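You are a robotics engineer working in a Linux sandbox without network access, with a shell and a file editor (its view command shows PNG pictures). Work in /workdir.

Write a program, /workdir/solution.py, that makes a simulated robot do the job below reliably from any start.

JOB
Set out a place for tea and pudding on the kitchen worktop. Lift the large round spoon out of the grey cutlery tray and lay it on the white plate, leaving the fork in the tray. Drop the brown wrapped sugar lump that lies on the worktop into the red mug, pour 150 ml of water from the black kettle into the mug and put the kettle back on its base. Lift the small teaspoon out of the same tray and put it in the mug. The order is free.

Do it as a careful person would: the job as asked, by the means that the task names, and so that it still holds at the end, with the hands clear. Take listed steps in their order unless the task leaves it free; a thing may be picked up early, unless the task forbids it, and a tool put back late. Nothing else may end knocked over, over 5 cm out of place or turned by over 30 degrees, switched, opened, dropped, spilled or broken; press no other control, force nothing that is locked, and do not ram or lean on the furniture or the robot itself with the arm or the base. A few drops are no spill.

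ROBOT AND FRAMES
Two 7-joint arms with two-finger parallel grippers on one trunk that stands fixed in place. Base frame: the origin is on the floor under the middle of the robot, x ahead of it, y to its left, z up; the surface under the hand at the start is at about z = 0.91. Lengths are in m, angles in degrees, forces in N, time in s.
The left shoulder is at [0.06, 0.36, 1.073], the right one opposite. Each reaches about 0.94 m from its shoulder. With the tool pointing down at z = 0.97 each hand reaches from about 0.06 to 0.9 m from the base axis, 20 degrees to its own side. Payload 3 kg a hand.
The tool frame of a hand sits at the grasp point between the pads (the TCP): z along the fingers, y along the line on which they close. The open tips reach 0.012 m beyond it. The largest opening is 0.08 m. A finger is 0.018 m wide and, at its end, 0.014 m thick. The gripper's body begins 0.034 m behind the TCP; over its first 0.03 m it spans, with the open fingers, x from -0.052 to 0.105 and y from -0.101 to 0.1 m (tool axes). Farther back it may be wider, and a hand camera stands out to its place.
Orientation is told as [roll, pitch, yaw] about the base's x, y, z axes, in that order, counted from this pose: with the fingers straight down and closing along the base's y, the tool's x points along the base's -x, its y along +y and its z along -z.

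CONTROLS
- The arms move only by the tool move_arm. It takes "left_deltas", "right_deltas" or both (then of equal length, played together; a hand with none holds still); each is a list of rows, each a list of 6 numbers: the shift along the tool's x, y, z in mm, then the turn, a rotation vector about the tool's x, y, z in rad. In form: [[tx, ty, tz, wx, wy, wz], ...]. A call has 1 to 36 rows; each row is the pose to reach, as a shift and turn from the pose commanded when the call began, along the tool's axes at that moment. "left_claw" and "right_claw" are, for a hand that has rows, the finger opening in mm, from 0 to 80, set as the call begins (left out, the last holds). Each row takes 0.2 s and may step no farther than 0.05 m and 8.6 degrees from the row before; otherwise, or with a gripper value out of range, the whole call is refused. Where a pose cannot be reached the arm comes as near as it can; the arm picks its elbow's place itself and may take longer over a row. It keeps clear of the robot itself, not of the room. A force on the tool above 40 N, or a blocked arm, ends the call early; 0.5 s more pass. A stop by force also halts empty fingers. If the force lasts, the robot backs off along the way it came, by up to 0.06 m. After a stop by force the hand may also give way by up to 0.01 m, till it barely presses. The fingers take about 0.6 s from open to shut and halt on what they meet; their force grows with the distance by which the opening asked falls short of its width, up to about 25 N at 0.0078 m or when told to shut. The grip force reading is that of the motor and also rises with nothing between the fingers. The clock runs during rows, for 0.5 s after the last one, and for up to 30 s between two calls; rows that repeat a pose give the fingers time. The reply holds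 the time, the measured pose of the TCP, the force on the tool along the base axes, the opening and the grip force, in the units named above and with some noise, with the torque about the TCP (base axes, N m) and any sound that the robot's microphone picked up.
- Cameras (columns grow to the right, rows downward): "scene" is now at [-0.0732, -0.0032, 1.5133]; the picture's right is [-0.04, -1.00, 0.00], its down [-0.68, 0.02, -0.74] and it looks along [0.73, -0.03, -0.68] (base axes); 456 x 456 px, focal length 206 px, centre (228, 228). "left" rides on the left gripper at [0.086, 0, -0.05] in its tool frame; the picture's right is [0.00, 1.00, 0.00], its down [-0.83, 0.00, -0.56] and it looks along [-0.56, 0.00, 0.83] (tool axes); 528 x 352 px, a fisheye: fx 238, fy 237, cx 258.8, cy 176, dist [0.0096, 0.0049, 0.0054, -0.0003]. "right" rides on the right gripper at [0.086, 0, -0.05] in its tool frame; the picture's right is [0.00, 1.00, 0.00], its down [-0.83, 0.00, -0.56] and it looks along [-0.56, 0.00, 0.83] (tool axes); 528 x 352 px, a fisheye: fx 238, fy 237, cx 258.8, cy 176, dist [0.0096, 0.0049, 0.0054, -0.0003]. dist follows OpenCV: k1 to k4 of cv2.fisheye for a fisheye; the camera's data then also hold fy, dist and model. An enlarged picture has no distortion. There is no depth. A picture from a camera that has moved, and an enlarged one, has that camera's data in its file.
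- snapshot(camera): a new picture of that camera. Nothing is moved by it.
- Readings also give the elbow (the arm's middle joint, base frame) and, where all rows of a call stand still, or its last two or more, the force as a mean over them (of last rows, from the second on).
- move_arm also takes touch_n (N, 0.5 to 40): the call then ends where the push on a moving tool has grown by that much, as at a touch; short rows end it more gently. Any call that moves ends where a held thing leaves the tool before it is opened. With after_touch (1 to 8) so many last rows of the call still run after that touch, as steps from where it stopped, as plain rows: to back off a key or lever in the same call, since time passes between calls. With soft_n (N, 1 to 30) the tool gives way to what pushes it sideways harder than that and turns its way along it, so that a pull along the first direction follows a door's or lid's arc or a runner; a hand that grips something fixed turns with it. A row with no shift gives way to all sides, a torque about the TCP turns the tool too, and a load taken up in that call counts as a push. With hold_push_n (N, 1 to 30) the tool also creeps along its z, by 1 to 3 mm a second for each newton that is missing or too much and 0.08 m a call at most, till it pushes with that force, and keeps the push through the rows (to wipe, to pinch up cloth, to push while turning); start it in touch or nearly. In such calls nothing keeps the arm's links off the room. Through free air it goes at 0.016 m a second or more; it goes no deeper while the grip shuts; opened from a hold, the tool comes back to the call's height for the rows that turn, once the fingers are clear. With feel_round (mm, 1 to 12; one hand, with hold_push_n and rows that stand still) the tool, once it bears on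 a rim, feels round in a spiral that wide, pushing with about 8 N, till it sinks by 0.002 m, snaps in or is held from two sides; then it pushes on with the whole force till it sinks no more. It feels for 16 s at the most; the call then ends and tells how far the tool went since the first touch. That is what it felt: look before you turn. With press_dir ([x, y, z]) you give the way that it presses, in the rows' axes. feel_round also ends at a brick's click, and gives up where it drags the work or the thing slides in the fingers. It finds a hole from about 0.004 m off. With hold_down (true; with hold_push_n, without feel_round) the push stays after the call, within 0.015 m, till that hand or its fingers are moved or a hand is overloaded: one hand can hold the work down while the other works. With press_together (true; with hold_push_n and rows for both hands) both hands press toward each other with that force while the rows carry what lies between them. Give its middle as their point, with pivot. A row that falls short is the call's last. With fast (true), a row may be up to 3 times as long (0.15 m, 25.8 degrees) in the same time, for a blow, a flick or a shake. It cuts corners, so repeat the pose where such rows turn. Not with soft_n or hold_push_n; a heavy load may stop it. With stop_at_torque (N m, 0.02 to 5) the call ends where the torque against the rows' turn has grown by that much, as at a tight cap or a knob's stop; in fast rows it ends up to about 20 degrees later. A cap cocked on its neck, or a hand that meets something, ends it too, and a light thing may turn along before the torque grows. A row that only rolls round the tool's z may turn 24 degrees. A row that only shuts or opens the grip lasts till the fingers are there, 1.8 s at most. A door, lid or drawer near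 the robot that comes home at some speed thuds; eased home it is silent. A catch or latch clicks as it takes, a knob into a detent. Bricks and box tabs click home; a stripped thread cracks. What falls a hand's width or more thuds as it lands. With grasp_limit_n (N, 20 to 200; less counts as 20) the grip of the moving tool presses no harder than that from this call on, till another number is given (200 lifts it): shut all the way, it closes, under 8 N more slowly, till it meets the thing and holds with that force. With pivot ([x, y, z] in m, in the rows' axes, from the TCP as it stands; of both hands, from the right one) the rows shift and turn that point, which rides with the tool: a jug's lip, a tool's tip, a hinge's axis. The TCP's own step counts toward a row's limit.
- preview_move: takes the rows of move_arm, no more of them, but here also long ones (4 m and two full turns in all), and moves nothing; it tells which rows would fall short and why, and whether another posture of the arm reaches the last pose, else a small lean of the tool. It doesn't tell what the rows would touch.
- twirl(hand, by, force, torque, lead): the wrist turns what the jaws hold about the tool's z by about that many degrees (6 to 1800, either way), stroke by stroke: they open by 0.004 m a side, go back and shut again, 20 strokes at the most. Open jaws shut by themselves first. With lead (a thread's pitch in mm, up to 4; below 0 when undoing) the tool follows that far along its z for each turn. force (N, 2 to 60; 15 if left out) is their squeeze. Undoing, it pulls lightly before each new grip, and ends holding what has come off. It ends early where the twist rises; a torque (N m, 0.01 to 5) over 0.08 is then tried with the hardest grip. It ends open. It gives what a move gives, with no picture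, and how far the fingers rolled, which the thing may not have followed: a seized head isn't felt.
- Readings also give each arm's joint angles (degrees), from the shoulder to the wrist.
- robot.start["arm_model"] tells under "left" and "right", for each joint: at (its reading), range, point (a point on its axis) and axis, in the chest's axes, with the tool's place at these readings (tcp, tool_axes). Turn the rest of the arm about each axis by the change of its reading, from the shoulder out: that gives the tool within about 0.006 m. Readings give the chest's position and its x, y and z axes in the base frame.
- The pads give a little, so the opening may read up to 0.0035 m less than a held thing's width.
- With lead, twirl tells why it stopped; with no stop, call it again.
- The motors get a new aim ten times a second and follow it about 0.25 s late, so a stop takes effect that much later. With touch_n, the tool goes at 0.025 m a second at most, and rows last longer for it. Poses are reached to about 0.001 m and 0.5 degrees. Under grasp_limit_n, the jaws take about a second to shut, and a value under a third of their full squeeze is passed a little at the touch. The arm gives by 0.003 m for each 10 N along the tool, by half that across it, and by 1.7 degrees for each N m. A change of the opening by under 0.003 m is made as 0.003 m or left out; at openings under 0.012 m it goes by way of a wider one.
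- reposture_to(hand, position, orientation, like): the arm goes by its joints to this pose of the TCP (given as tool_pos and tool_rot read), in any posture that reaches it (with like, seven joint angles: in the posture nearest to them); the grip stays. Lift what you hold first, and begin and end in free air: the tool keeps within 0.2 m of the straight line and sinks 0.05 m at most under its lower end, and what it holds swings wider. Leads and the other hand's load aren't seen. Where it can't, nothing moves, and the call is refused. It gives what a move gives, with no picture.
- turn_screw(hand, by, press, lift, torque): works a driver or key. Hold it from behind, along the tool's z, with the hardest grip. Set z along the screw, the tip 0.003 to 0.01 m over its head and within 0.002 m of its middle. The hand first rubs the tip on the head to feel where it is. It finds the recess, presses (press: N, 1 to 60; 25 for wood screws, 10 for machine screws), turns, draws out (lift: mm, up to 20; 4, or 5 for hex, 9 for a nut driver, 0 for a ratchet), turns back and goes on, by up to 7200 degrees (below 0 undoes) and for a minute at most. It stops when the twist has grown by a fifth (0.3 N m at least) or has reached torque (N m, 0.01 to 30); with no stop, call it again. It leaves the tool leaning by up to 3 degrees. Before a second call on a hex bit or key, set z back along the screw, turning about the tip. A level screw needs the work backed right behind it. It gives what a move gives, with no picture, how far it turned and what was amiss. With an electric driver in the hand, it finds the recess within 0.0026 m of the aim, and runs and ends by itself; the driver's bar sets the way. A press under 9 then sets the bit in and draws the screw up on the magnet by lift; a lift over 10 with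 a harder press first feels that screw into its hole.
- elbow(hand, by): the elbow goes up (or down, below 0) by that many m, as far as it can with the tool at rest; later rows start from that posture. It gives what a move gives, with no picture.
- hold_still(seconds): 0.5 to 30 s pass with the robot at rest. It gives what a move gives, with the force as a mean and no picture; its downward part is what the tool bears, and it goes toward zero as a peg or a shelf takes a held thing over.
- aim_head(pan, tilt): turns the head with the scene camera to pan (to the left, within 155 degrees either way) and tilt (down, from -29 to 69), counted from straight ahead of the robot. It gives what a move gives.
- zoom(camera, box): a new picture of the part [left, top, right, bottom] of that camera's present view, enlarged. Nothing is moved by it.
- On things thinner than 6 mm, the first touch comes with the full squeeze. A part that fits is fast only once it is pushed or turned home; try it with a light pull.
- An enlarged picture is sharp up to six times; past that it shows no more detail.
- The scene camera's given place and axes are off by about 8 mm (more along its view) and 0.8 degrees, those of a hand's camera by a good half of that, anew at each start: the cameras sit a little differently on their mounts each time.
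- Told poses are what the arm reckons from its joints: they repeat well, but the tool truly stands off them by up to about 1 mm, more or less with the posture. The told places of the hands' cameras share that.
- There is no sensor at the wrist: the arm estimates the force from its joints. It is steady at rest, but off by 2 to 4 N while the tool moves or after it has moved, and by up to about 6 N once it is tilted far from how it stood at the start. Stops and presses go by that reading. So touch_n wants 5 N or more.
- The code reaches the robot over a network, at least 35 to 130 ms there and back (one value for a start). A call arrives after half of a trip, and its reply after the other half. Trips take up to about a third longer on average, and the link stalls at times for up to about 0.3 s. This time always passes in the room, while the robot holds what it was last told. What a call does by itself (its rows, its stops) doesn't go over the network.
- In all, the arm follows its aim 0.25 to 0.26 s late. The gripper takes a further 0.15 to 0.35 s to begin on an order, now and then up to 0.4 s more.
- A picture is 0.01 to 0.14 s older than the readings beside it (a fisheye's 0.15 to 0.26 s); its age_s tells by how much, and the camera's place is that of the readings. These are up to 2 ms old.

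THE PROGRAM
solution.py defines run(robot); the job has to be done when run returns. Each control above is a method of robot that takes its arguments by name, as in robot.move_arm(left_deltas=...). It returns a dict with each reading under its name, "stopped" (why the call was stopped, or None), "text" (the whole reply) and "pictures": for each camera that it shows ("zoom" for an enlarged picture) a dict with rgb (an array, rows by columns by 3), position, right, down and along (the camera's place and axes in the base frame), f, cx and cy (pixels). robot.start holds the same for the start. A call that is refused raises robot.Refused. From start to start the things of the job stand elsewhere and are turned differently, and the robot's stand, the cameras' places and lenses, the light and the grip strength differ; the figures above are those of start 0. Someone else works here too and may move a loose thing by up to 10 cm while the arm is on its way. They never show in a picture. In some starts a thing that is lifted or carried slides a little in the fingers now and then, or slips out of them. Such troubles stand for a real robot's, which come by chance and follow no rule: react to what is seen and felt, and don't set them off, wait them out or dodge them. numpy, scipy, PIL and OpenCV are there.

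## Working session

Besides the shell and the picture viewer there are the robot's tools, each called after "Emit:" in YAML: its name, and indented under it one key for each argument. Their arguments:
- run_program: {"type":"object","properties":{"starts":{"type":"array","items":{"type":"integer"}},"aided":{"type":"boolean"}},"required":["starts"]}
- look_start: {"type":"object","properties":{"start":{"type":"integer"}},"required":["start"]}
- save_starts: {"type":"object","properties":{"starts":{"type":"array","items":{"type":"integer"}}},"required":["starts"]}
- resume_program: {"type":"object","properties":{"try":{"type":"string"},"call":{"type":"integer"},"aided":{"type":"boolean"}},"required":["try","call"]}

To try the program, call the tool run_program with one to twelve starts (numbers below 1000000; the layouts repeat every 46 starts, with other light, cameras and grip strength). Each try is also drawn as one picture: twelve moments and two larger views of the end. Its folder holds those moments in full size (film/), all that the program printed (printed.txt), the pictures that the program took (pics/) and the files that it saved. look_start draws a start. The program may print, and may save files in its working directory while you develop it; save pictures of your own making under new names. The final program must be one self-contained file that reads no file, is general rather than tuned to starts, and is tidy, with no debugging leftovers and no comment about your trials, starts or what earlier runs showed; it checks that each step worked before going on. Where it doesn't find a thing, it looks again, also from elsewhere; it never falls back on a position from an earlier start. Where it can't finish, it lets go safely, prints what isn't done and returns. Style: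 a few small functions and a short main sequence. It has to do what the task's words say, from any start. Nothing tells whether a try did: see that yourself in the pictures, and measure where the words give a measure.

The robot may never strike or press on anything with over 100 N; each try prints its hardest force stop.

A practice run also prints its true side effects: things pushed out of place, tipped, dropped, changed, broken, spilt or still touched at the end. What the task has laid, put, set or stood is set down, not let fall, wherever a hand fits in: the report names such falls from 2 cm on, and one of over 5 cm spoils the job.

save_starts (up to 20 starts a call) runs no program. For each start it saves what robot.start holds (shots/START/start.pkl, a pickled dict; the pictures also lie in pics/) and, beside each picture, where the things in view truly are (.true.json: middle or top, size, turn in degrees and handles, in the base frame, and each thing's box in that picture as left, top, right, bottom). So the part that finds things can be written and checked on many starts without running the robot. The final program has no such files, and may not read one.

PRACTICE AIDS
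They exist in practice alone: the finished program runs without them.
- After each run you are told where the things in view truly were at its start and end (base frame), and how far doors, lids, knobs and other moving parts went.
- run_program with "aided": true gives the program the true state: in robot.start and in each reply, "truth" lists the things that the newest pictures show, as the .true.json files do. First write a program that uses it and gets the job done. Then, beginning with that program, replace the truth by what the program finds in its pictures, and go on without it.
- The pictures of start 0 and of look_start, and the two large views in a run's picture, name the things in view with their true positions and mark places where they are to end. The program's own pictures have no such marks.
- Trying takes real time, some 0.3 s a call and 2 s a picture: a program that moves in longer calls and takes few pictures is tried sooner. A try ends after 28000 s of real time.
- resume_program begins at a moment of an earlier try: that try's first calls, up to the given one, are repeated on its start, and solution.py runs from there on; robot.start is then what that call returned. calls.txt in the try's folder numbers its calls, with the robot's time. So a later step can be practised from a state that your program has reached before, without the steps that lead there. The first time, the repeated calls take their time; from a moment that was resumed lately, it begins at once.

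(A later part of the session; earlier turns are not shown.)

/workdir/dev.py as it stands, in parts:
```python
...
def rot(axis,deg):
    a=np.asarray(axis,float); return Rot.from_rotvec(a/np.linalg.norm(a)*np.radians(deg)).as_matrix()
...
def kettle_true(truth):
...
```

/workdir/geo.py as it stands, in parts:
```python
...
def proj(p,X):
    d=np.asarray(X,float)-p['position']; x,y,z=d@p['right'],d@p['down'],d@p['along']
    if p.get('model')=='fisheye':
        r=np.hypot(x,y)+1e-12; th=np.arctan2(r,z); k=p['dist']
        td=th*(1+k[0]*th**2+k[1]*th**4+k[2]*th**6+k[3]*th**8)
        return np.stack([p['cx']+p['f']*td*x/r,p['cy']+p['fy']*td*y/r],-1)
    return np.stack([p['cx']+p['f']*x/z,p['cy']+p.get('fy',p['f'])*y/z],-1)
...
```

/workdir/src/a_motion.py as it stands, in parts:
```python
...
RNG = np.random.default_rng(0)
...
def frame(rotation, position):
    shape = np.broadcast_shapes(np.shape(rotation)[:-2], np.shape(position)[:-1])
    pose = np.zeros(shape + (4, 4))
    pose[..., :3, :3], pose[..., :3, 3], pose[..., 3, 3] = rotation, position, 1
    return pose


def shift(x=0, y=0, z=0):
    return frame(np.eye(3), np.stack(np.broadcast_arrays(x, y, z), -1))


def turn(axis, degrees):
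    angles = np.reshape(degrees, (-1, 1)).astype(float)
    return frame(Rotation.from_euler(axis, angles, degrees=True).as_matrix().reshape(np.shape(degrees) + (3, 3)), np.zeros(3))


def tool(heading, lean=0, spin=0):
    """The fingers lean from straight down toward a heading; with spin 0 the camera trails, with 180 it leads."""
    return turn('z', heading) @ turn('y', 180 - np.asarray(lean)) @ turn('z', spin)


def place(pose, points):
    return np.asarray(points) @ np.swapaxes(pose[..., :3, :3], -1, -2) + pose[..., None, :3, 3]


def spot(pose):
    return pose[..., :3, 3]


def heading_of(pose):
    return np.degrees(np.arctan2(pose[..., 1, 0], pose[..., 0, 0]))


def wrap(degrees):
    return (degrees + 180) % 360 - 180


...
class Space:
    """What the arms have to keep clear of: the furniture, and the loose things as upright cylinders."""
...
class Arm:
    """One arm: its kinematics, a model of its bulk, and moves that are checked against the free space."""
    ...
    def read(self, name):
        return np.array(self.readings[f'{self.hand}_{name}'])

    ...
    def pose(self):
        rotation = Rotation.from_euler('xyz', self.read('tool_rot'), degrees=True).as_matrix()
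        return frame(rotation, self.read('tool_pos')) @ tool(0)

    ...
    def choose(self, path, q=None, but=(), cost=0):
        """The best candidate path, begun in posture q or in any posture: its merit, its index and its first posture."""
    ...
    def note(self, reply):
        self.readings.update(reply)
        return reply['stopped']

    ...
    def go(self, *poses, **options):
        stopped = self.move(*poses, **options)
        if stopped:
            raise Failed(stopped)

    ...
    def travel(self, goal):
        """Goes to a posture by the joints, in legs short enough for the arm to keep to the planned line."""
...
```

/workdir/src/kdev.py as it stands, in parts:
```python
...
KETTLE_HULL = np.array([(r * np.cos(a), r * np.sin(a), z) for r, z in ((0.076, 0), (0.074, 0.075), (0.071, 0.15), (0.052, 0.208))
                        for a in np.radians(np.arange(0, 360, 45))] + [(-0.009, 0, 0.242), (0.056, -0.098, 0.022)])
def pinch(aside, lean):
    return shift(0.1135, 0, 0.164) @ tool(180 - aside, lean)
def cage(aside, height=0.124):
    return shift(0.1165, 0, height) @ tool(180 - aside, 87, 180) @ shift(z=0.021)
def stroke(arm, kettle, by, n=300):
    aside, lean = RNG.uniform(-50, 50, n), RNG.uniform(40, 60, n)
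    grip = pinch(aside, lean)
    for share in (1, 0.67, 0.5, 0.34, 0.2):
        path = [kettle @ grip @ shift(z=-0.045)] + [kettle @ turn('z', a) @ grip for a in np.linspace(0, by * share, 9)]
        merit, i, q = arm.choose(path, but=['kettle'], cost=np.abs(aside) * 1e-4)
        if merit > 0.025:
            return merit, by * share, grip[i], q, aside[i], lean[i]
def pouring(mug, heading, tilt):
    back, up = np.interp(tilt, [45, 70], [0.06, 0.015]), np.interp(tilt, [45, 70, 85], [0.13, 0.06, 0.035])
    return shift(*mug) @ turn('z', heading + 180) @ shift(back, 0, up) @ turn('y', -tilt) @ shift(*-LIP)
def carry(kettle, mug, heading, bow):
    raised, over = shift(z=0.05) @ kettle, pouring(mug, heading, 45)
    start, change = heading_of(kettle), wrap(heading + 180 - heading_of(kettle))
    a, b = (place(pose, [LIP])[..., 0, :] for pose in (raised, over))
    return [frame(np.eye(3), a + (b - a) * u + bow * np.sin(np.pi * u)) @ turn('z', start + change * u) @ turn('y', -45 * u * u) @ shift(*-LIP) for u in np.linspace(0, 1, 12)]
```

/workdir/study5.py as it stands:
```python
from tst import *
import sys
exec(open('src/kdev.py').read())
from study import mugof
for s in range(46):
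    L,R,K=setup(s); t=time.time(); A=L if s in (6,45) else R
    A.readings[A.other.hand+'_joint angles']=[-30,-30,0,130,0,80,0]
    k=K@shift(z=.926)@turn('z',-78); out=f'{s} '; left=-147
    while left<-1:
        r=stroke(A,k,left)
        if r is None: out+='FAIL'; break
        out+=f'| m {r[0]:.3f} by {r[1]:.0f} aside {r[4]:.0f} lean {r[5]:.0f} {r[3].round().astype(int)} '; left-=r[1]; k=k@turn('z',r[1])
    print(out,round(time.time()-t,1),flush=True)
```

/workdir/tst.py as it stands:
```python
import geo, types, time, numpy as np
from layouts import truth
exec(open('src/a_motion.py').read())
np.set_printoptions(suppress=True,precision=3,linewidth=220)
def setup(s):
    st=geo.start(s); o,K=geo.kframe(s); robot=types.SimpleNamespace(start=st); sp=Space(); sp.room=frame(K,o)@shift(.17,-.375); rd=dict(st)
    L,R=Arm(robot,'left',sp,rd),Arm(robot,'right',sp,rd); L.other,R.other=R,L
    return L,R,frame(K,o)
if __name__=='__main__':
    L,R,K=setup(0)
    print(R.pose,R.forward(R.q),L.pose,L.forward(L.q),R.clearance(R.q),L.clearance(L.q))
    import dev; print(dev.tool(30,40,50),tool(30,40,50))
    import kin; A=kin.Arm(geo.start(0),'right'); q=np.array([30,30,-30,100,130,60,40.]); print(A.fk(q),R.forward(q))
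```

```bash
cd /workdir; python3 - <<'EOF'
s=open('src/kdev.py').read()
i=s.index('def pinch'); j=s.index('def cage')
s=s[:i]+'''def pinch(aside, dip, spin):
    return shift(0.108, 0, 0.18) @ tool(180, 52) @ turn('x', aside) @ turn('y', dip) @ turn('z', spin)
'''+s[j:]
i=s.index('def stroke'); j=s.index('def pouring')
s=s[:i]+'''def stroke(arm, kettle, by, n=500):
    aside, dip, spin = RNG.uniform(-40, 62, n), RNG.uniform(-5, 20, n), RNG.choice([0, 0, 0, 180], n)
    grip = pinch(aside, dip, spin)
    for share in (1, 0.5, 0.3):
        path = [kettle @ grip @ shift(z=-0.04)] + [kettle @ turn('z', a) @ grip for a in np.linspace(0, by * share, 7)]
        merit, i, q = arm.choose(path, but=['kettle'], cost=np.abs(aside) * 1e-4)
        if merit > 0.025:
            return merit, by * share, grip[i], q, aside[i], dip[i]
'''+s[j:]
open('src/kdev.py','w').write(s)
EOF
python3 study5.py
```

```text
0 | m 0.050 by -74 aside 51 lean 17 [  2  31  16  86  33  17 -86] | m 0.056 by -74 aside -6 lean 10 [ 28  14  -7 105  34  23 -37]  0.5
1 FAIL 0.5
2 | m 0.051 by -74 aside 49 lean 13 [-28  34  43  90  28  19 -96] | m 0.057 by -74 aside -1 lean 8 [  4   9  10 113  34  19 -44]  0.5
3 | m 0.048 by -74 aside 51 lean 15 [ 50  44 -42  74  77  30 -96] | m 0.054 by -74 aside -25 lean 3 [ 30  22  -7  93  63  34 -62]  0.5
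4 | m 0.043 by -44 aside 54 lean 20 [ -22   12   35  113   53   11 -107] | m 0.043 by -103 aside 29 lean 2 [  19    7  -22  116 -102  -22   68]  0.7
5 | m 0.031 by -74 aside 39 lean 19 [-74  37  73 100   3  40 -94] | m 0.056 by -74 aside -1 lean 6 [-36 -10  28 130  62  35 -82]  0.5
6 | m 0.050 by -74 aside 49 lean 13 [ -4  55  16  39 -69  88 -53] | m 0.055 by -74 aside -4 lean 10 [-19  21  26  89 -53  76  97]  0.6
7 | m 0.051 by -74 aside 49 lean 18 [ 10  45  10  63  21  25 -73] | m 0.054 by -74 aside -27 lean 3 [ 28  29 -15  83  67  46 -65]  0.6
8 | m 0.050 by -74 aside 52 lean 13 [   0   22   19   98   57   12 -108] | m 0.057 by -74 aside -1 lean 5 [ 27   6  -2 120  28   9 -31]  0.5
9 | m 0.049 by -74 aside 58 lean 20 [ 88 -33 -90 129  -8   4 -73] | m 0.057 by -74 aside -5 lean 10 [ 14 -18 -15 139  41  30 -64]  0.5
10 | m 0.051 by -74 aside 56 lean 20 [ -1  31  20  90  16   9 -69] | m 0.057 by -74 aside -3 lean 8 [ 17  14   5 107  25  17 -30]  0.5
11 | m 0.051 by -74 aside 48 lean 15 [  3  31  14  84  41  22 -94] | m 0.057 by -74 aside -3 lean 4 [ -2  15  25 111  19   9 -28]  0.5
12 FAIL 0.5
13 | m 0.027 by -44 aside 32 lean 16 [ 115  -35 -109  100    6   42  -92] | m 0.053 by -103 aside 27 lean 2 [ 85 -29 -85 135 -24   0 -33]  0.7
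14 | m 0.027 by -44 aside 41 lean 18 [ -29   14   38  107   40   29 -102] | m 0.050 by -103 aside 12 lean 5 [ 96 -23 -83 127  15  15 -60]  0.7
15 | m 0.043 by -74 aside 49 lean 19 [  11   20    1   98   51   22 -101] | m 0.056 by -74 aside 8 lean 9 [-11   4  29 123 -10  11   3]  0.5
16 | m 0.050 by -74 aside 55 lean 19 [ 33  37 -14  78  42  15 -76] | m 0.054 by -74 aside -22 lean 3 [ 18  22   8  95  54  27 -56]  0.5
17 | m 0.035 by -44 aside 44 lean 8 [ 110  -33 -105  110   27   26 -108] | m 0.052 by -103 aside 33 lean 10 [ 72 -12 -69 136  -1  -1 -40]  0.7
18 | m 0.051 by -74 aside 49 lean 15 [ 10  31   5  84  49  23 -98] | m 0.057 by -74 aside -3 lean 5 [ -4  15  27 110  13  11 -22]  0.5
19 | m 0.051 by -74 aside 46 lean 15 [  0  32  17  83  37  24 -92] | m 0.056 by -74 aside -6 lean 5 [  9  14  14 108  34  14 -40]  0.5
20 | m 0.050 by -74 aside 49 lean 15 [ 27  34 -13  79  57  24 -96] | m 0.055 by -74 aside -14 lean 7 [  2  19  24 101  32  22 -41]  0.5
21 FAIL 0.5
22 | m 0.050 by -74 aside 51 lean 19 [ -3  20  18 101  42  15 -95] | m 0.057 by -74 aside 2 lean 9 [ 18   3   2 122  21  12 -26]  0.5
23 | m 0.051 by -74 aside 46 lean 16 [ 10  46   8  60  30  30 -81] | m 0.054 by -74 aside -25 lean 4 [ 26  29 -11  84  64  43 -63]  0.5
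24 | m 0.047 by -74 aside 48 lean 19 [  0  20  13  99  45  20 -98] | m 0.057 by -74 aside 0 lean 9 [ 15   3   5 121  25  13 -31]  0.5
25 | m 0.049 by -74 aside 53 lean 17 [ 50  44 -42  74  74  28 -93] | m 0.053 by -74 aside -30 lean -0 [ 20  23   3  93  70  36 -70]  0.5
26 | m 0.050 by -74 aside 52 lean 14 [  15   30   -1   85   57   20 -103] | m 0.057 by -74 aside -3 lean 6 [-10  16  33 110   9  12 -20]  0.5
27 FAIL 0.5
28 | m 0.050 by -74 aside 51 lean 18 [  9  30   7  86  39  18 -89] | m 0.056 by -74 aside -5 lean 9 [  3  15  19 107  19  19 -27]  0.5
29 | m 0.050 by -74 aside 48 lean 18 [ -7  21  21  99  42  18 -97] | m 0.057 by -74 aside -1 lean 8 [ 13   3   7 121  29  14 -35]  0.5
30 | m 0.051 by -74 aside 49 lean 18 [ 36  39 -21  74  53  26 -86] | m 0.054 by -74 aside -22 lean 4 [  9  23  19  95  48  25 -53]  0.5
31 | m 0.045 by -44 aside 47 lean 19 [ 76 -29 -74 133  12  15 -89] | m 0.053 by -103 aside 35 lean 17 [ 13 -23 -10 151  -5   7 -30]  0.7
32 | m 0.046 by -74 aside 61 lean 19 [-12  22  31 105  40  -2 -92] | m 0.057 by -74 aside 2 lean 9 [ -2   3  22 122  14  13 -21]  0.5
33 | m 0.047 by -74 aside 48 lean 19 [  0  20  13  99  43  20 -96] | m 0.057 by -74 aside 2 lean 9 [ 10   3   9 122  18  13 -24]  0.5
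34 | m 0.050 by -74 aside 47 lean 17 [ 21  34  -5  79  45  25 -89] | m 0.055 by -74 aside -13 lean 6 [  0  19  26 102  32  19 -40]  0.6
35 | m 0.051 by -74 aside 43 lean 15 [  0  33  16  80  37  29 -93] | m 0.057 by -74 aside -6 lean 9 [-13  17  36 107  10  19 -22]  0.6
36 | m 0.026 by -74 aside 62 lean 19 [-70  52  76 104 -58  13 -36] | m 0.056 by -74 aside 11 lean 10 [ 15  -3 -12 128  25  13 -41]  0.6
37 | m 0.050 by -74 aside 53 lean 16 [ 28  34 -11  81  57  19 -95] | m 0.055 by -74 aside -13 lean 7 [ 27  18  -4 100  45  26 -47]  0.6
38 | m 0.050 by -74 aside 59 lean 19 [-10  21  29 104  40   2 -93] | m 0.057 by -74 aside -1 lean 8 [ 50   4 -30 121  33  15 -38]  0.6
39 | m 0.051 by -74 aside 45 lean 15 [  0  32  17  82  37  25 -92] | m 0.056 by -74 aside -2 lean 3 [-23  19  46 112 -10   6  -6]  0.5
40 FAIL 0.5
41 | m 0.051 by -74 aside 54 lean 19 [ 17  33   3  83  34  14 -79] | m 0.056 by -74 aside -12 lean 5 [ 28  17  -4 101  49  22 -50]  0.5
42 FAIL 0.5
43 | m 0.051 by -74 aside 45 lean 14 [ 18  34  -2  78  49  28 -95] | m 0.055 by -74 aside -15 lean 7 [ -6  20  33 102  26  21 -37]  0.5
44 | m 0.051 by -74 aside 47 lean 15 [ 22  34  -6  79  51  26 -94] | m 0.055 by -74 aside -13 lean 5 [ 11  18  14 102  40  20 -45]  0.5
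45 FAIL 0.5
```

```bash
cd /workdir; cat > src/devtools.py <<'EOF'
import sys; sys.path.insert(0,'/workdir')
import dev, geo
np.set_printoptions(suppress=True,precision=1,linewidth=200)
class Truth:
    def __init__(s,readings): s.rd=readings; s.T={}
    def __call__(s,name):
        for t in s.rd.get('truth',[]): s.T[t['name']]=t
        return s.T.get(name)
    def kettle(s):
        t=dev.kettle_true(s.rd['truth']); return None if t is None else frame(t[1],t[0])
    def mug(s):
        m=s('mug'); c=np.array(m['centre'])-.0195*dev.rot(dev.Z,m['yaw'])@dev.X; c[2]=1.002; return c
    def K(s):
        k=s('kettle'); return shift(*k['centre'][:2])@turn('z',k['yaw']+78)@shift(-.006,.0284)
def zoomat(robot,rd,cam,P,half):
    r=robot.snapshot(camera=cam); rd.update(r); p=r['pictures'][cam]
    u,v=geo.proj(p,P); H,W=p['rgb'].shape[:2]
    u=np.clip(u,half,W-half); v=np.clip(v,half,H-half)
    return robot.zoom(camera=cam,box=[int(u-half),int(v-half),int(u+half),int(v+half)])['pictures']['zoom']
EOF
cat > src/exp1.py <<'EOF'
def run(robot):
    rd=dict(robot.start); sp=Space(); T=Truth(rd); K=T.K(); sp.room=K@shift(.17,-.375)
    L,A=Arm(robot,'left',sp,rd),Arm(robot,'right',sp,rd); L.other,A.other=A,L; h='right'
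    mug=T.mug(); k=K@shift(z=.926)@turn('z',-78)
    sp.things={'kettle':(spot(K),.075,1.17),'low':(spot(K@shift(-.25,0)),.7,.96),'mug':(mug,.07,1.002)}
    def kt(tag=''):
        k=T.kettle()
        if k is None: print(tag,'unseen'); return
        G=np.linalg.inv(k)@A.pose; R=k[:3,:3]
        print(tag,'t',rd['t'],'x',(spot(k)-spot(K)-(0,0,.926))*1000,'az %.1f'%heading_of(k),'tcp',spot(G)*1000,'tool z',np.degrees([np.arctan2(G[1,2],-G[0,2]),np.arcsin(G[2,2])]),'roll',np.degrees(np.arcsin(G[2,1])).round(1),'tilt',np.degrees([np.arctan2(R[2,0],R[2,2]),np.arcsin(R[2,1])]),'w',A.read('width'),'F',A.read('contact_force'))
        return k
    L.go(shift(.25,.5,1.25)@tool(0))
    want=135
    while abs(wrap(want-heading_of(k)))>8:
        by=(want-heading_of(k))%360-360 if abs(wrap(want-heading_of(k)))>90 else wrap(want-heading_of(k))
        m,by,G,q,*r=stroke(A,k,by); print(m,by,q,r)
        sp.things['kettle handle']=(spot(k@shift(.105)),.015,1.13)
        A.grip(48); A.travel(q); A.note(robot.snapshot(camera=h)); A.go(k@G,step=.01); A.grip(0); kt('pinch')
        for u in (0,.5):
            A.go(*[k@turn('z',a)@G for a in np.linspace(u,u+.5,8)[1:]*by]); kt('turn')
        A.grip(48); A.go(A.pose@shift(z=-.05)); k=kt('free'); print(T('kettle base'))
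    sp.things['kettle handle']=(spot(k@shift(.105)),.015,1.13)
    G=cage(np.full(200,-30.)); m,i,q=A.choose([k@G@shift(z=-.08),k@G],but=['kettle']); print(m,q); G=G[0]
    A.travel(q); A.note(robot.snapshot(camera=h)); A.go(k@G,step=.01); A.grip(0); kt('shut')
    for dz in (.03,.06):
        A.go(shift(z=dz)@k@G,step=.005,rest=2); k1=kt(dz)
    G=np.linalg.inv(k1)@A.pose; A.load=place(np.linalg.inv(G),KETTLE_HULL); sp.things['mug']=(mug,.04,.99)
    N=200; hh=RNG.uniform(-120,-30,N); bow=RNG.uniform([-.15,-.05,0],[0,.05,.05],(N,3))
    path=carry(k1,mug,hh,bow)
    m,i,q=A.choose([p@G for p in path+[pouring(mug,hh,t) for t in range(53,110,8)]],A.q,but=['kettle']); print('plan',m,hh[i]); assert m>0
    A.go(*[p[i]@G for p in path],step=.02,swing=3); kt('over'); hh=hh[i]
    for t in (55,62,68,72):
        A.go(pouring(mug,hh,t)@G,step=.01,swing=2,rest=2); k=kt(t); G=np.linalg.inv(k)@A.pose
    zoomat(robot,rd,h,mug,50)
    for t in np.arange(72,100,2):
        A.go(pouring(mug,hh,t)@G,step=.01,swing=2); f0=A.read('contact_force')[2]; fs=[]
        for _ in range(5): A.note(robot.hold_still(seconds=.5)); fs.append(A.read('mean force')[2]-f0)
        kt(f'{t} df {np.round(fs,2).tolist()}'); print([l for l in rd['text'].split('\n') if ':' not in l or 'sound' in l], {k:v for k,v in T('mug').items() if k not in 'centre size yaw tilt foot_top_z handles box name'})
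        if t>=76: zoomat(robot,rd,h,mug,50)
    A.go(*[pouring(mug,hh,t)@G for t in (85,70,55,45)],step=.02,swing=4); kt('back')
    zoomat(robot,rd,h,mug,50); zoomat(robot,rd,'scene',mug,40)
EOF
cat src/a_motion.py src/kdev.py src/devtools.py src/exp1.py > solution.py
```

```text
(no output)
```

Emit:
run_program:
  starts: [29,24]
  aided: true

```text
start 29: the program crashed; ended at 4 s after 1 calls; force stops 0; side effects: none; picture: runs/017_start29/film.png
truly, at the start (base frame, m): spoon middle [0.55, 0.175, 0.917], turned 0.0 degrees; side plate middle [0.481, -0.023, 0.921], turned -14.0 degrees; wrapped sugar lump middle [0.525, -0.4, 0.916], turned 63.0 degrees; mug middle [0.478, -0.234, 0.956], turned -27.0 degrees; kettle middle [0.816, -0.114, 1.03], turned -78.0 degrees; teaspoon middle [0.55, 0.265, 0.917], turned 0.0 degrees; spoon tray middle [0.55, 0.23, 0.925], turned 90.0 degrees; fork middle [0.55, 0.315, 0.917], turned 0.0 degrees; kettle lid middle [0.811, -0.089, 1.136], turned to -0.0 degrees (shut 0.0, open 82.0); kettle switch middle [0.73, -0.157, 0.948], turned to 0.0 degrees (shut 0.0, open 14.0)
truly, at the end (base frame, m): spoon middle [0.55, 0.175, 0.917], turned 0.0 degrees; side plate middle [0.481, -0.023, 0.921], turned -14.0 degrees; wrapped sugar lump middle [0.525, -0.4, 0.916], turned 63.0 degrees; mug middle [0.478, -0.234, 0.956], turned -27.0 degrees; kettle middle [0.816, -0.114, 1.03], turned -78.0 degrees; teaspoon middle [0.55, 0.265, 0.917], turned 0.0 degrees; kettle lid middle [0.811, -0.089, 1.136], turned to -0.0 degrees (shut 0.0, open 82.0); kettle switch middle [0.73, -0.157, 0.948], turned to 0.0 degrees (shut 0.0, open 14.0)
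truly, parts that move: kettle lid turns from 0 (shut) to 82 (open) degrees: -0 at the start, -0 to -0 on the way, -0 at the end; kettle switch turns from 0 (shut) to 14 (open) degrees: 0 at the start, 0 to 0 on the way, 0 at the end
Traceback (most recent call last):
  File "solution.py", line 345, in run
    m,by,G,q,*r=stroke(A,k,by); print(m,by,q,r)
    ^^^^^^^^^^^
TypeError: cannot unpack non-iterable NoneType object

start 24: the program crashed; ended at 3 s after 1 calls; force stops 0; side effects: none; picture: runs/017_start24/film.png
truly, at the start (base frame, m): spoon middle [0.55, 0.175, 0.917], turned 0.0 degrees; side plate middle [0.51, -0.01, 0.921], turned 0.0 degrees; wrapped sugar lump middle [0.647, -0.319, 0.916], turned 42.0 degrees; mug middle [0.499, -0.182, 0.956], turned -25.0 degrees; kettle middle [0.816, -0.114, 1.03], turned -78.0 degrees; teaspoon middle [0.55, 0.265, 0.917], turned 0.0 degrees; spoon tray middle [0.55, 0.23, 0.925], turned 90.0 degrees; fork middle [0.55, 0.315, 0.917], turned 0.0 degrees; kettle lid middle [0.811, -0.089, 1.136], turned to -0.0 degrees (shut 0.0, open 82.0)
truly, at the end (base frame, m): spoon middle [0.55, 0.175, 0.917], turned 0.0 degrees; side plate middle [0.51, -0.01, 0.921], turned 0.0 degrees; wrapped sugar lump middle [0.647, -0.319, 0.916], turned 42.0 degrees; mug middle [0.499, -0.182, 0.956], turned -25.0 degrees; kettle middle [0.816, -0.114, 1.03], turned -78.0 degrees; teaspoon middle [0.55, 0.265, 0.917], turned 0.0 degrees; kettle lid middle [0.811, -0.089, 1.136], turned to -0.0 degrees (shut 0.0, open 82.0)
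truly, parts that move: kettle lid turns from 0 (shut) to 82 (open) degrees: -0 at the start, -0 to -0 on the way, -0 at the end
Traceback (most recent call last):
  File "solution.py", line 345, in run
    m,by,G,q,*r=stroke(A,k,by); print(m,by,q,r)
    ^^^^^^^^^^^
TypeError: cannot unpack non-iterable NoneType object
```

```bash
cd /workdir && ls && wc -l src/*.py && cat src/a_motion.py
```

```text
__pycache__
dev.py
geo.py
kin.py
layouts.py
mine
mont.py
pics
reach.py
rect.py
room.py
runs
shots
solution.py
src
start0
study.py
study2.py
study3.py
study4.py
study5.py
study6.py
t1.py
tst.py
  287 src/a_motion.py
   19 src/devtools.py
   41 src/exp1.py
   23 src/kdev.py
  370 total
import cv2
import numpy as np
from scipy import ndimage
from scipy.optimize import least_squares
from scipy.spatial.transform import Rotation

RNG = np.random.default_rng(0)
TOP = 0.91                                       # height of the worktop

# The furniture as boxes. Room frame: origin under the worktop's back right corner, x into the wall, y to the left.
FURNITURE = [((-0.6, -2, 0), (1, 3, TOP)),       # worktop
             ((0, -2, 0), (1, 3, 3)),            # back wall
             ((-0.585, -2, 0), (1, 0, 3)),       # tall cabinet
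             ((-0.625, -0.065, 1), (0, -0.035, 1.25)),       # its handle
             ((-0.345, -2, 1.375), (1, 3, 3)),   # wall cupboards
             ((-0.38, 0.47, 1.385), (0, 0.5, 1.62)),         # their handle
             ((-0.3, 0.95, 0), (1, 3, 1.25))]    # tap and bottles

# The gripper as balls (x, y, z, radius) in the tool frame: palm, body, side box, camera, its arm, flange.
GRIPPER = ([(0, y, -0.056, 0.023) for y in np.linspace(-0.08, 0.08, 7)]
           + [(0, y, -0.085, 0.029) for y in np.linspace(-0.075, 0.075, 5)]
           + [(-0.036, 0, -0.055, 0.024), (0.092, 0, -0.063, 0.022), (0.055, 0, -0.078, 0.012), (0, 0, -0.13, 0.048)])


class Failed(Exception):
    """A step did not work."""


# ---------------------------------------------------------------- poses (4 x 4 matrices, or arrays of them)

def frame(rotation, position):
    shape = np.broadcast_shapes(np.shape(rotation)[:-2], np.shape(position)[:-1])
    pose = np.zeros(shape + (4, 4))
    pose[..., :3, :3], pose[..., :3, 3], pose[..., 3, 3] = rotation, position, 1
    return pose


def shift(x=0, y=0, z=0):
    return frame(np.eye(3), np.stack(np.broadcast_arrays(x, y, z), -1))


def turn(axis, degrees):
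    angles = np.reshape(degrees, (-1, 1)).astype(float)
    return frame(Rotation.from_euler(axis, angles, degrees=True).as_matrix().reshape(np.shape(degrees) + (3, 3)), np.zeros(3))


def tool(heading, lean=0, spin=0):
    """The fingers lean from straight down toward a heading; with spin 0 the camera trails, with 180 it leads."""
    return turn('z', heading) @ turn('y', 180 - np.asarray(lean)) @ turn('z', spin)


def place(pose, points):
    return np.asarray(points) @ np.swapaxes(pose[..., :3, :3], -1, -2) + pose[..., None, :3, 3]


def spot(pose):
    return pose[..., :3, 3]


def heading_of(pose):
    return np.degrees(np.arctan2(pose[..., 1, 0], pose[..., 0, 0]))


def wrap(degrees):
    return (degrees + 180) % 360 - 180


def rotvec(a, b):
    """The turn from pose a to pose b, about the base's axes."""
    change = b[..., :3, :3] @ np.swapaxes(a[..., :3, :3], -1, -2)
    return Rotation.from_matrix(change.reshape(-1, 3, 3)).as_rotvec().reshape(change.shape[:-1])


def blend(a, b, share):
    part = rotvec(a, b) * share
    change = Rotation.from_rotvec(part.reshape(-1, 3)).as_matrix().reshape(part.shape + (3,))
    return frame(change @ a[..., :3, :3], spot(a) + (spot(b) - spot(a)) * share)


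def between(a, b, steps):
    return [blend(a, b, (i + 1) / steps) for i in range(steps)]


# ---------------------------------------------------------------- free space

def outside(gaps):
    """Signed distance from a solid, from the distances beyond its faces."""
    return np.linalg.norm(np.maximum(gaps, 0), axis=-1) + np.minimum(gaps.max(-1), 0)


class Space:
    """What the arms have to keep clear of: the furniture, and the loose things as upright cylinders."""

    def __init__(self):
        self.room = None
        self.things = {}

    def distance(self, points, but=()):
        local = (points - spot(self.room)) @ self.room[:3, :3]
        gaps = [np.maximum(low - local, local - high) for low, high in np.array(FURNITURE)]
        for name, (centre, radius, top) in self.things.items():
            if not name.startswith(tuple(but)):
                aside = np.linalg.norm(points[..., :2] - centre[:2], axis=-1)
                gaps.append(np.stack([aside - radius, points[..., 2] - top], -1))
        return np.min([outside(gap) for gap in gaps], 0)


# ---------------------------------------------------------------- an arm

class Arm:
    """One arm: its kinematics, a model of its bulk, and moves that are checked against the free space."""

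    def __init__(self, robot, hand, space, readings):
        self.robot, self.hand, self.space, self.readings = robot, hand, space, readings
        self.other = None
        self.load = np.zeros((0, 3))             # points of the held thing, in the tool frame
        model, chest = robot.start['arm_model'][hand], np.array(robot.start['chest position'])
        self.at = np.array(model['at'])
        self.low, self.high = np.array(model['range']).T
        self.points = p = np.array(model['point']) + chest
        self.axes = np.array(model['axis']) / np.linalg.norm(model['axis'], axis=1)[:, None]
        self.skew = np.cross(np.eye(3), self.axes[:, None])
        self.tcp = frame(Rotation.from_matrix(np.transpose(model['tool_axes'])).as_matrix(), model['tcp'] + chest)
        side = 1 if hand == 'right' else -1
        ahead, across, down = self.axes[4] * side, self.axes[5] * side, self.tcp[:3, 2]
        offset = p[6] - p[5] - down * ((p[6] - p[5]) @ down)
        balls = [(0, p[1] - (0, 0, z), 0.085) for z in (0, 0.12, 0.24)]
        balls += [(2, p[1] + (p[2] - p[1]) * t, 0.06) for t in (0.35, 0.6, 0.8)]
        balls += [(3, p[3] + self.axes[3] * t, 0.058) for t in (-0.055, 0, 0.055)]
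        balls += [(4, p[4] - ahead * t + across * u, r) for t, u, r in (
            (0.33, 0, 0.057), (0.27, 0, 0.057), (0.21, 0, 0.057), (0.15, 0.055, 0.05), (0.08, 0.08, 0.046), (0, 0.075, 0.057))]
        balls += [(5, p[4] + offset * t - down * u, 0.054) for t, u in ((0, 0), (0.5, 0.01), (1, 0.03), (1, -0.025))]
        balls += [(6, place(self.tcp, [ball[:3]])[0], ball[3]) for ball in GRIPPER + [(0, -0.06 * side, -0.125, 0.032)]]
        self.link, self.centres, self.radii = (np.array(column) for column in zip(*balls))

    def read(self, name):
        return np.array(self.readings[f'{self.hand}_{name}'])

    @property
    def q(self):
        return self.read('joint angles')

    @property
    def pose(self):
        rotation = Rotation.from_euler('xyz', self.read('tool_rot'), degrees=True).as_matrix()
        return frame(rotation, self.read('tool_pos')) @ tool(0)

    # kinematics, for any array of postures

    def links(self, q):
        angle = np.radians(q - self.at)[..., None, None]
        rotation = np.eye(3) + np.sin(angle) * self.skew + (1 - np.cos(angle)) * (self.skew @ self.skew)
        links = frame(rotation, self.points - (rotation @ self.points[..., None])[..., 0])
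        for i in range(1, 7):
            links[..., i, :, :] = links[..., i - 1, :, :] @ links[..., i, :, :]
        return links

    def forward(self, q):
        return self.links(q)[..., 6, :, :] @ self.tcp

    def balls(self, q):
        """The centres of the balls that model the arm, followed by the points of its load."""
        links = self.links(q)
        centres = np.concatenate([self.centres, place(self.tcp, self.load)])
        link = np.concatenate([self.link, np.full(len(self.load), 6)])
        return np.concatenate([place(links[..., i, :, :], centres[link == i]) for i in range(7)], -2)

    def solve(self, pose, q, rounds):
        """Damped least-motion steps toward the pose, as the arm itself takes them. Gives the posture and its miss."""
        for _ in range(rounds):
            links = self.links(q)
            now = links[..., 6, :, :] @ self.tcp
            axes = (links[..., :3, :3] @ self.axes[..., None])[..., 0]
            points = (links[..., :3, :3] @ self.points[..., None])[..., 0] + spot(links)
            miss = np.concatenate([spot(pose) - spot(now), 0.3 * rotvec(now, pose)], -1)
            jacobian = np.concatenate([np.cross(axes, spot(now)[..., None, :] - points), 0.3 * axes], -1)
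            square = np.swapaxes(jacobian, -1, -2) @ jacobian + 4e-4 * np.eye(6)
            step = np.degrees(jacobian @ np.linalg.solve(square, miss[..., None]))[..., 0]
            q = np.clip(q + step / np.maximum(1, np.abs(step).max(-1, keepdims=True) / 20), self.low, self.high)
        return q, np.linalg.norm(miss, axis=-1)

    def clearance(self, q, but=()):
        """The least gap to the room, the things, the other arm and the arm's own upper part."""
        balls = self.balls(q)
        radii = np.concatenate([self.radii, np.zeros(len(self.load))])
        gap = (self.space.distance(balls, but) - radii).min(-1)
        others = self.other.balls(self.other.q)[:len(self.other.radii)]
        far, near = np.sum(self.link < 6), np.sum(self.link < 4)
        for a, b, reach in ((balls, others, radii[:, None] + self.other.radii),
                            (balls[..., far:, :], balls[..., :near, :], radii[far:, None] + radii[:near])):
            squares = (a * a).sum(-1)[..., None] + (b * b).sum(-1)[..., None, :] - 2 * a @ np.swapaxes(b, -1, -2)
            gap = np.minimum(gap, (np.sqrt(np.abs(squares)) - reach).min((-1, -2)) - 0.02)
        return gap

    def rate(self, path, q, but=()):
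        """Plays many candidate paths through. For each pose: the least clearance and joint slack (1 degree as 1 mm)."""
        gaps, slacks = [], []
        for pose in path:
            q, miss = self.solve(pose, q, 4)
            gaps.append(np.where(miss < 0.003, self.clearance(q, but), -1))
            slacks.append(np.minimum(q - self.low, self.high - q - (0, 0, 0, 3, 0, 0, 0)).min(-1) / 1000)
        return np.array(gaps), np.array(slacks)

    def postures(self, poses):
        """A posture for each pose, from scattered elbow-up guesses."""
        guess = RNG.uniform((-30, -20, -50, 60, -140, 20, -170), (70, 50, 50, 140, 140, 90, 100), (len(poses), 7))
        return self.solve(poses, guess, 25)[0]

    def choose(self, path, q=None, but=(), cost=0):
        """The best candidate path, begun in posture q or in any posture: its merit, its index and its first posture."""
        count = len(path[0])
        q = self.postures(path[0]) if q is None else np.tile(q, (count, 1))
        gap, slack = (value.min(0) for value in self.rate(path, q, but))
        merit = np.minimum(gap, 0.04) + np.minimum(slack, 0.02) - cost - np.linalg.norm(q - self.q, axis=1) * 3e-5
        merit = np.where((gap > 0.004) & (slack > 0.005), merit, -np.inf)
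        best = merit.argmax()
        return merit[best], best, q[best]

    # moves

    def note(self, reply):
        self.readings.update(reply)
        return reply['stopped']

    def move(self, *poses, step=0.03, swing=6, claw=None, rest=0, **options):
        """Straight moves through the poses, in rows no longer than step (m) and swing (degrees). Tells of a stop."""
        rows = [self.pose]
        for pose in poses:
            size = max(np.linalg.norm(spot(pose) - spot(rows[-1])) / step, np.degrees(np.linalg.norm(rotvec(rows[-1], pose))) / swing)
            rows += between(rows[-1], pose, max(1, int(np.ceil(size))))
        rows = rows[1:] + rows[-1:] * rest
        if claw is not None:
            options[f'{self.hand}_claw'] = float(claw)
        for part in np.array_split(rows, -(-len(rows) // 36)):
            local = np.linalg.inv(self.pose) @ part
            options[f'{self.hand}_deltas'] = np.hstack([1000 * spot(local), rotvec(np.eye(4), local)]).tolist()
            stopped = self.note(self.robot.move_arm(**options))
            if stopped:
                return stopped

    def go(self, *poses, **options):
        stopped = self.move(*poses, **options)
        if stopped:
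            raise Failed(stopped)

    def grip(self, opening):
        """Sets the fingers (mm) and gives the width that they reach (m)."""
        self.note(self.robot.move_arm(**{f'{self.hand}_deltas': [[0] * 6] * 3, f'{self.hand}_claw': float(opening)}))
        return self.read('width')

    def route(self, goal, want=0.04):
        """Postures that lead to the goal with room to spare: straight, or by way of up to three found by random search."""
        start, share = self.q, np.linspace(0, 1, 13)[1:, None]
        ends = np.array([start, goal])
        gaps = self.clearance(ends)

        def shortfall(vias):
            stops = np.concatenate([np.tile(start, (len(vias), 1, 1)), vias, np.tile(goal, (len(vias), 1, 1))], 1)
            q = (stops[:, :-1, None] + np.diff(stops, axis=1)[:, :, None] * share).reshape(len(vias), -1, 7)
            away = np.linalg.norm(q[..., None, :] - ends, axis=-1)
            short = np.maximum(np.minimum(want, (gaps - 0.003 + away * 5e-4).min(-1)) - self.clearance(q), 0)
            return short.max(1), 100 * (short.max(1) + short.mean(1)) + np.linalg.norm(np.diff(stops, axis=1), axis=2).sum(1) / 1000

        for count in (1, 1, 2, 2, 3, 3):
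            vias = np.linspace(start, goal, count + 2)[1:-1]
            (short,), (cost,) = shortfall(vias[None])
            if short == 0:
                return [goal]
            for spread in (40, 30, 20, 14, 10, 6, 3):
                tries = np.clip(vias + RNG.normal(0, spread, (50, count, 7)), self.low + 8, self.high - 8)
                shorts, costs = shortfall(tries)
                if costs.min() < cost:
                    vias, short, cost = tries[costs.argmin()], shorts[costs.argmin()], costs.min()
            if short < 0.004:
                return [*vias, goal]
        raise Failed(f'the {self.hand} arm finds no free way')

    def travel(self, goal):
        """Goes to a posture by the joints, in legs short enough for the arm to keep to the planned line."""
        for stop in self.route(goal):
            for q in np.linspace(self.q, stop, 2 + int(np.abs(stop - self.q).max() // 70))[1:]:
                pose = self.forward(q) @ tool(0)
                angles = Rotation.from_matrix(pose[:3, :3]).as_euler('xyz', degrees=True)
                stopped = self.note(self.robot.reposture_to(hand=self.hand, position=spot(pose).tolist(),
                                                            orientation=angles.tolist(), like=q.tolist()))
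                if stopped:
                    raise Failed(stopped)
```

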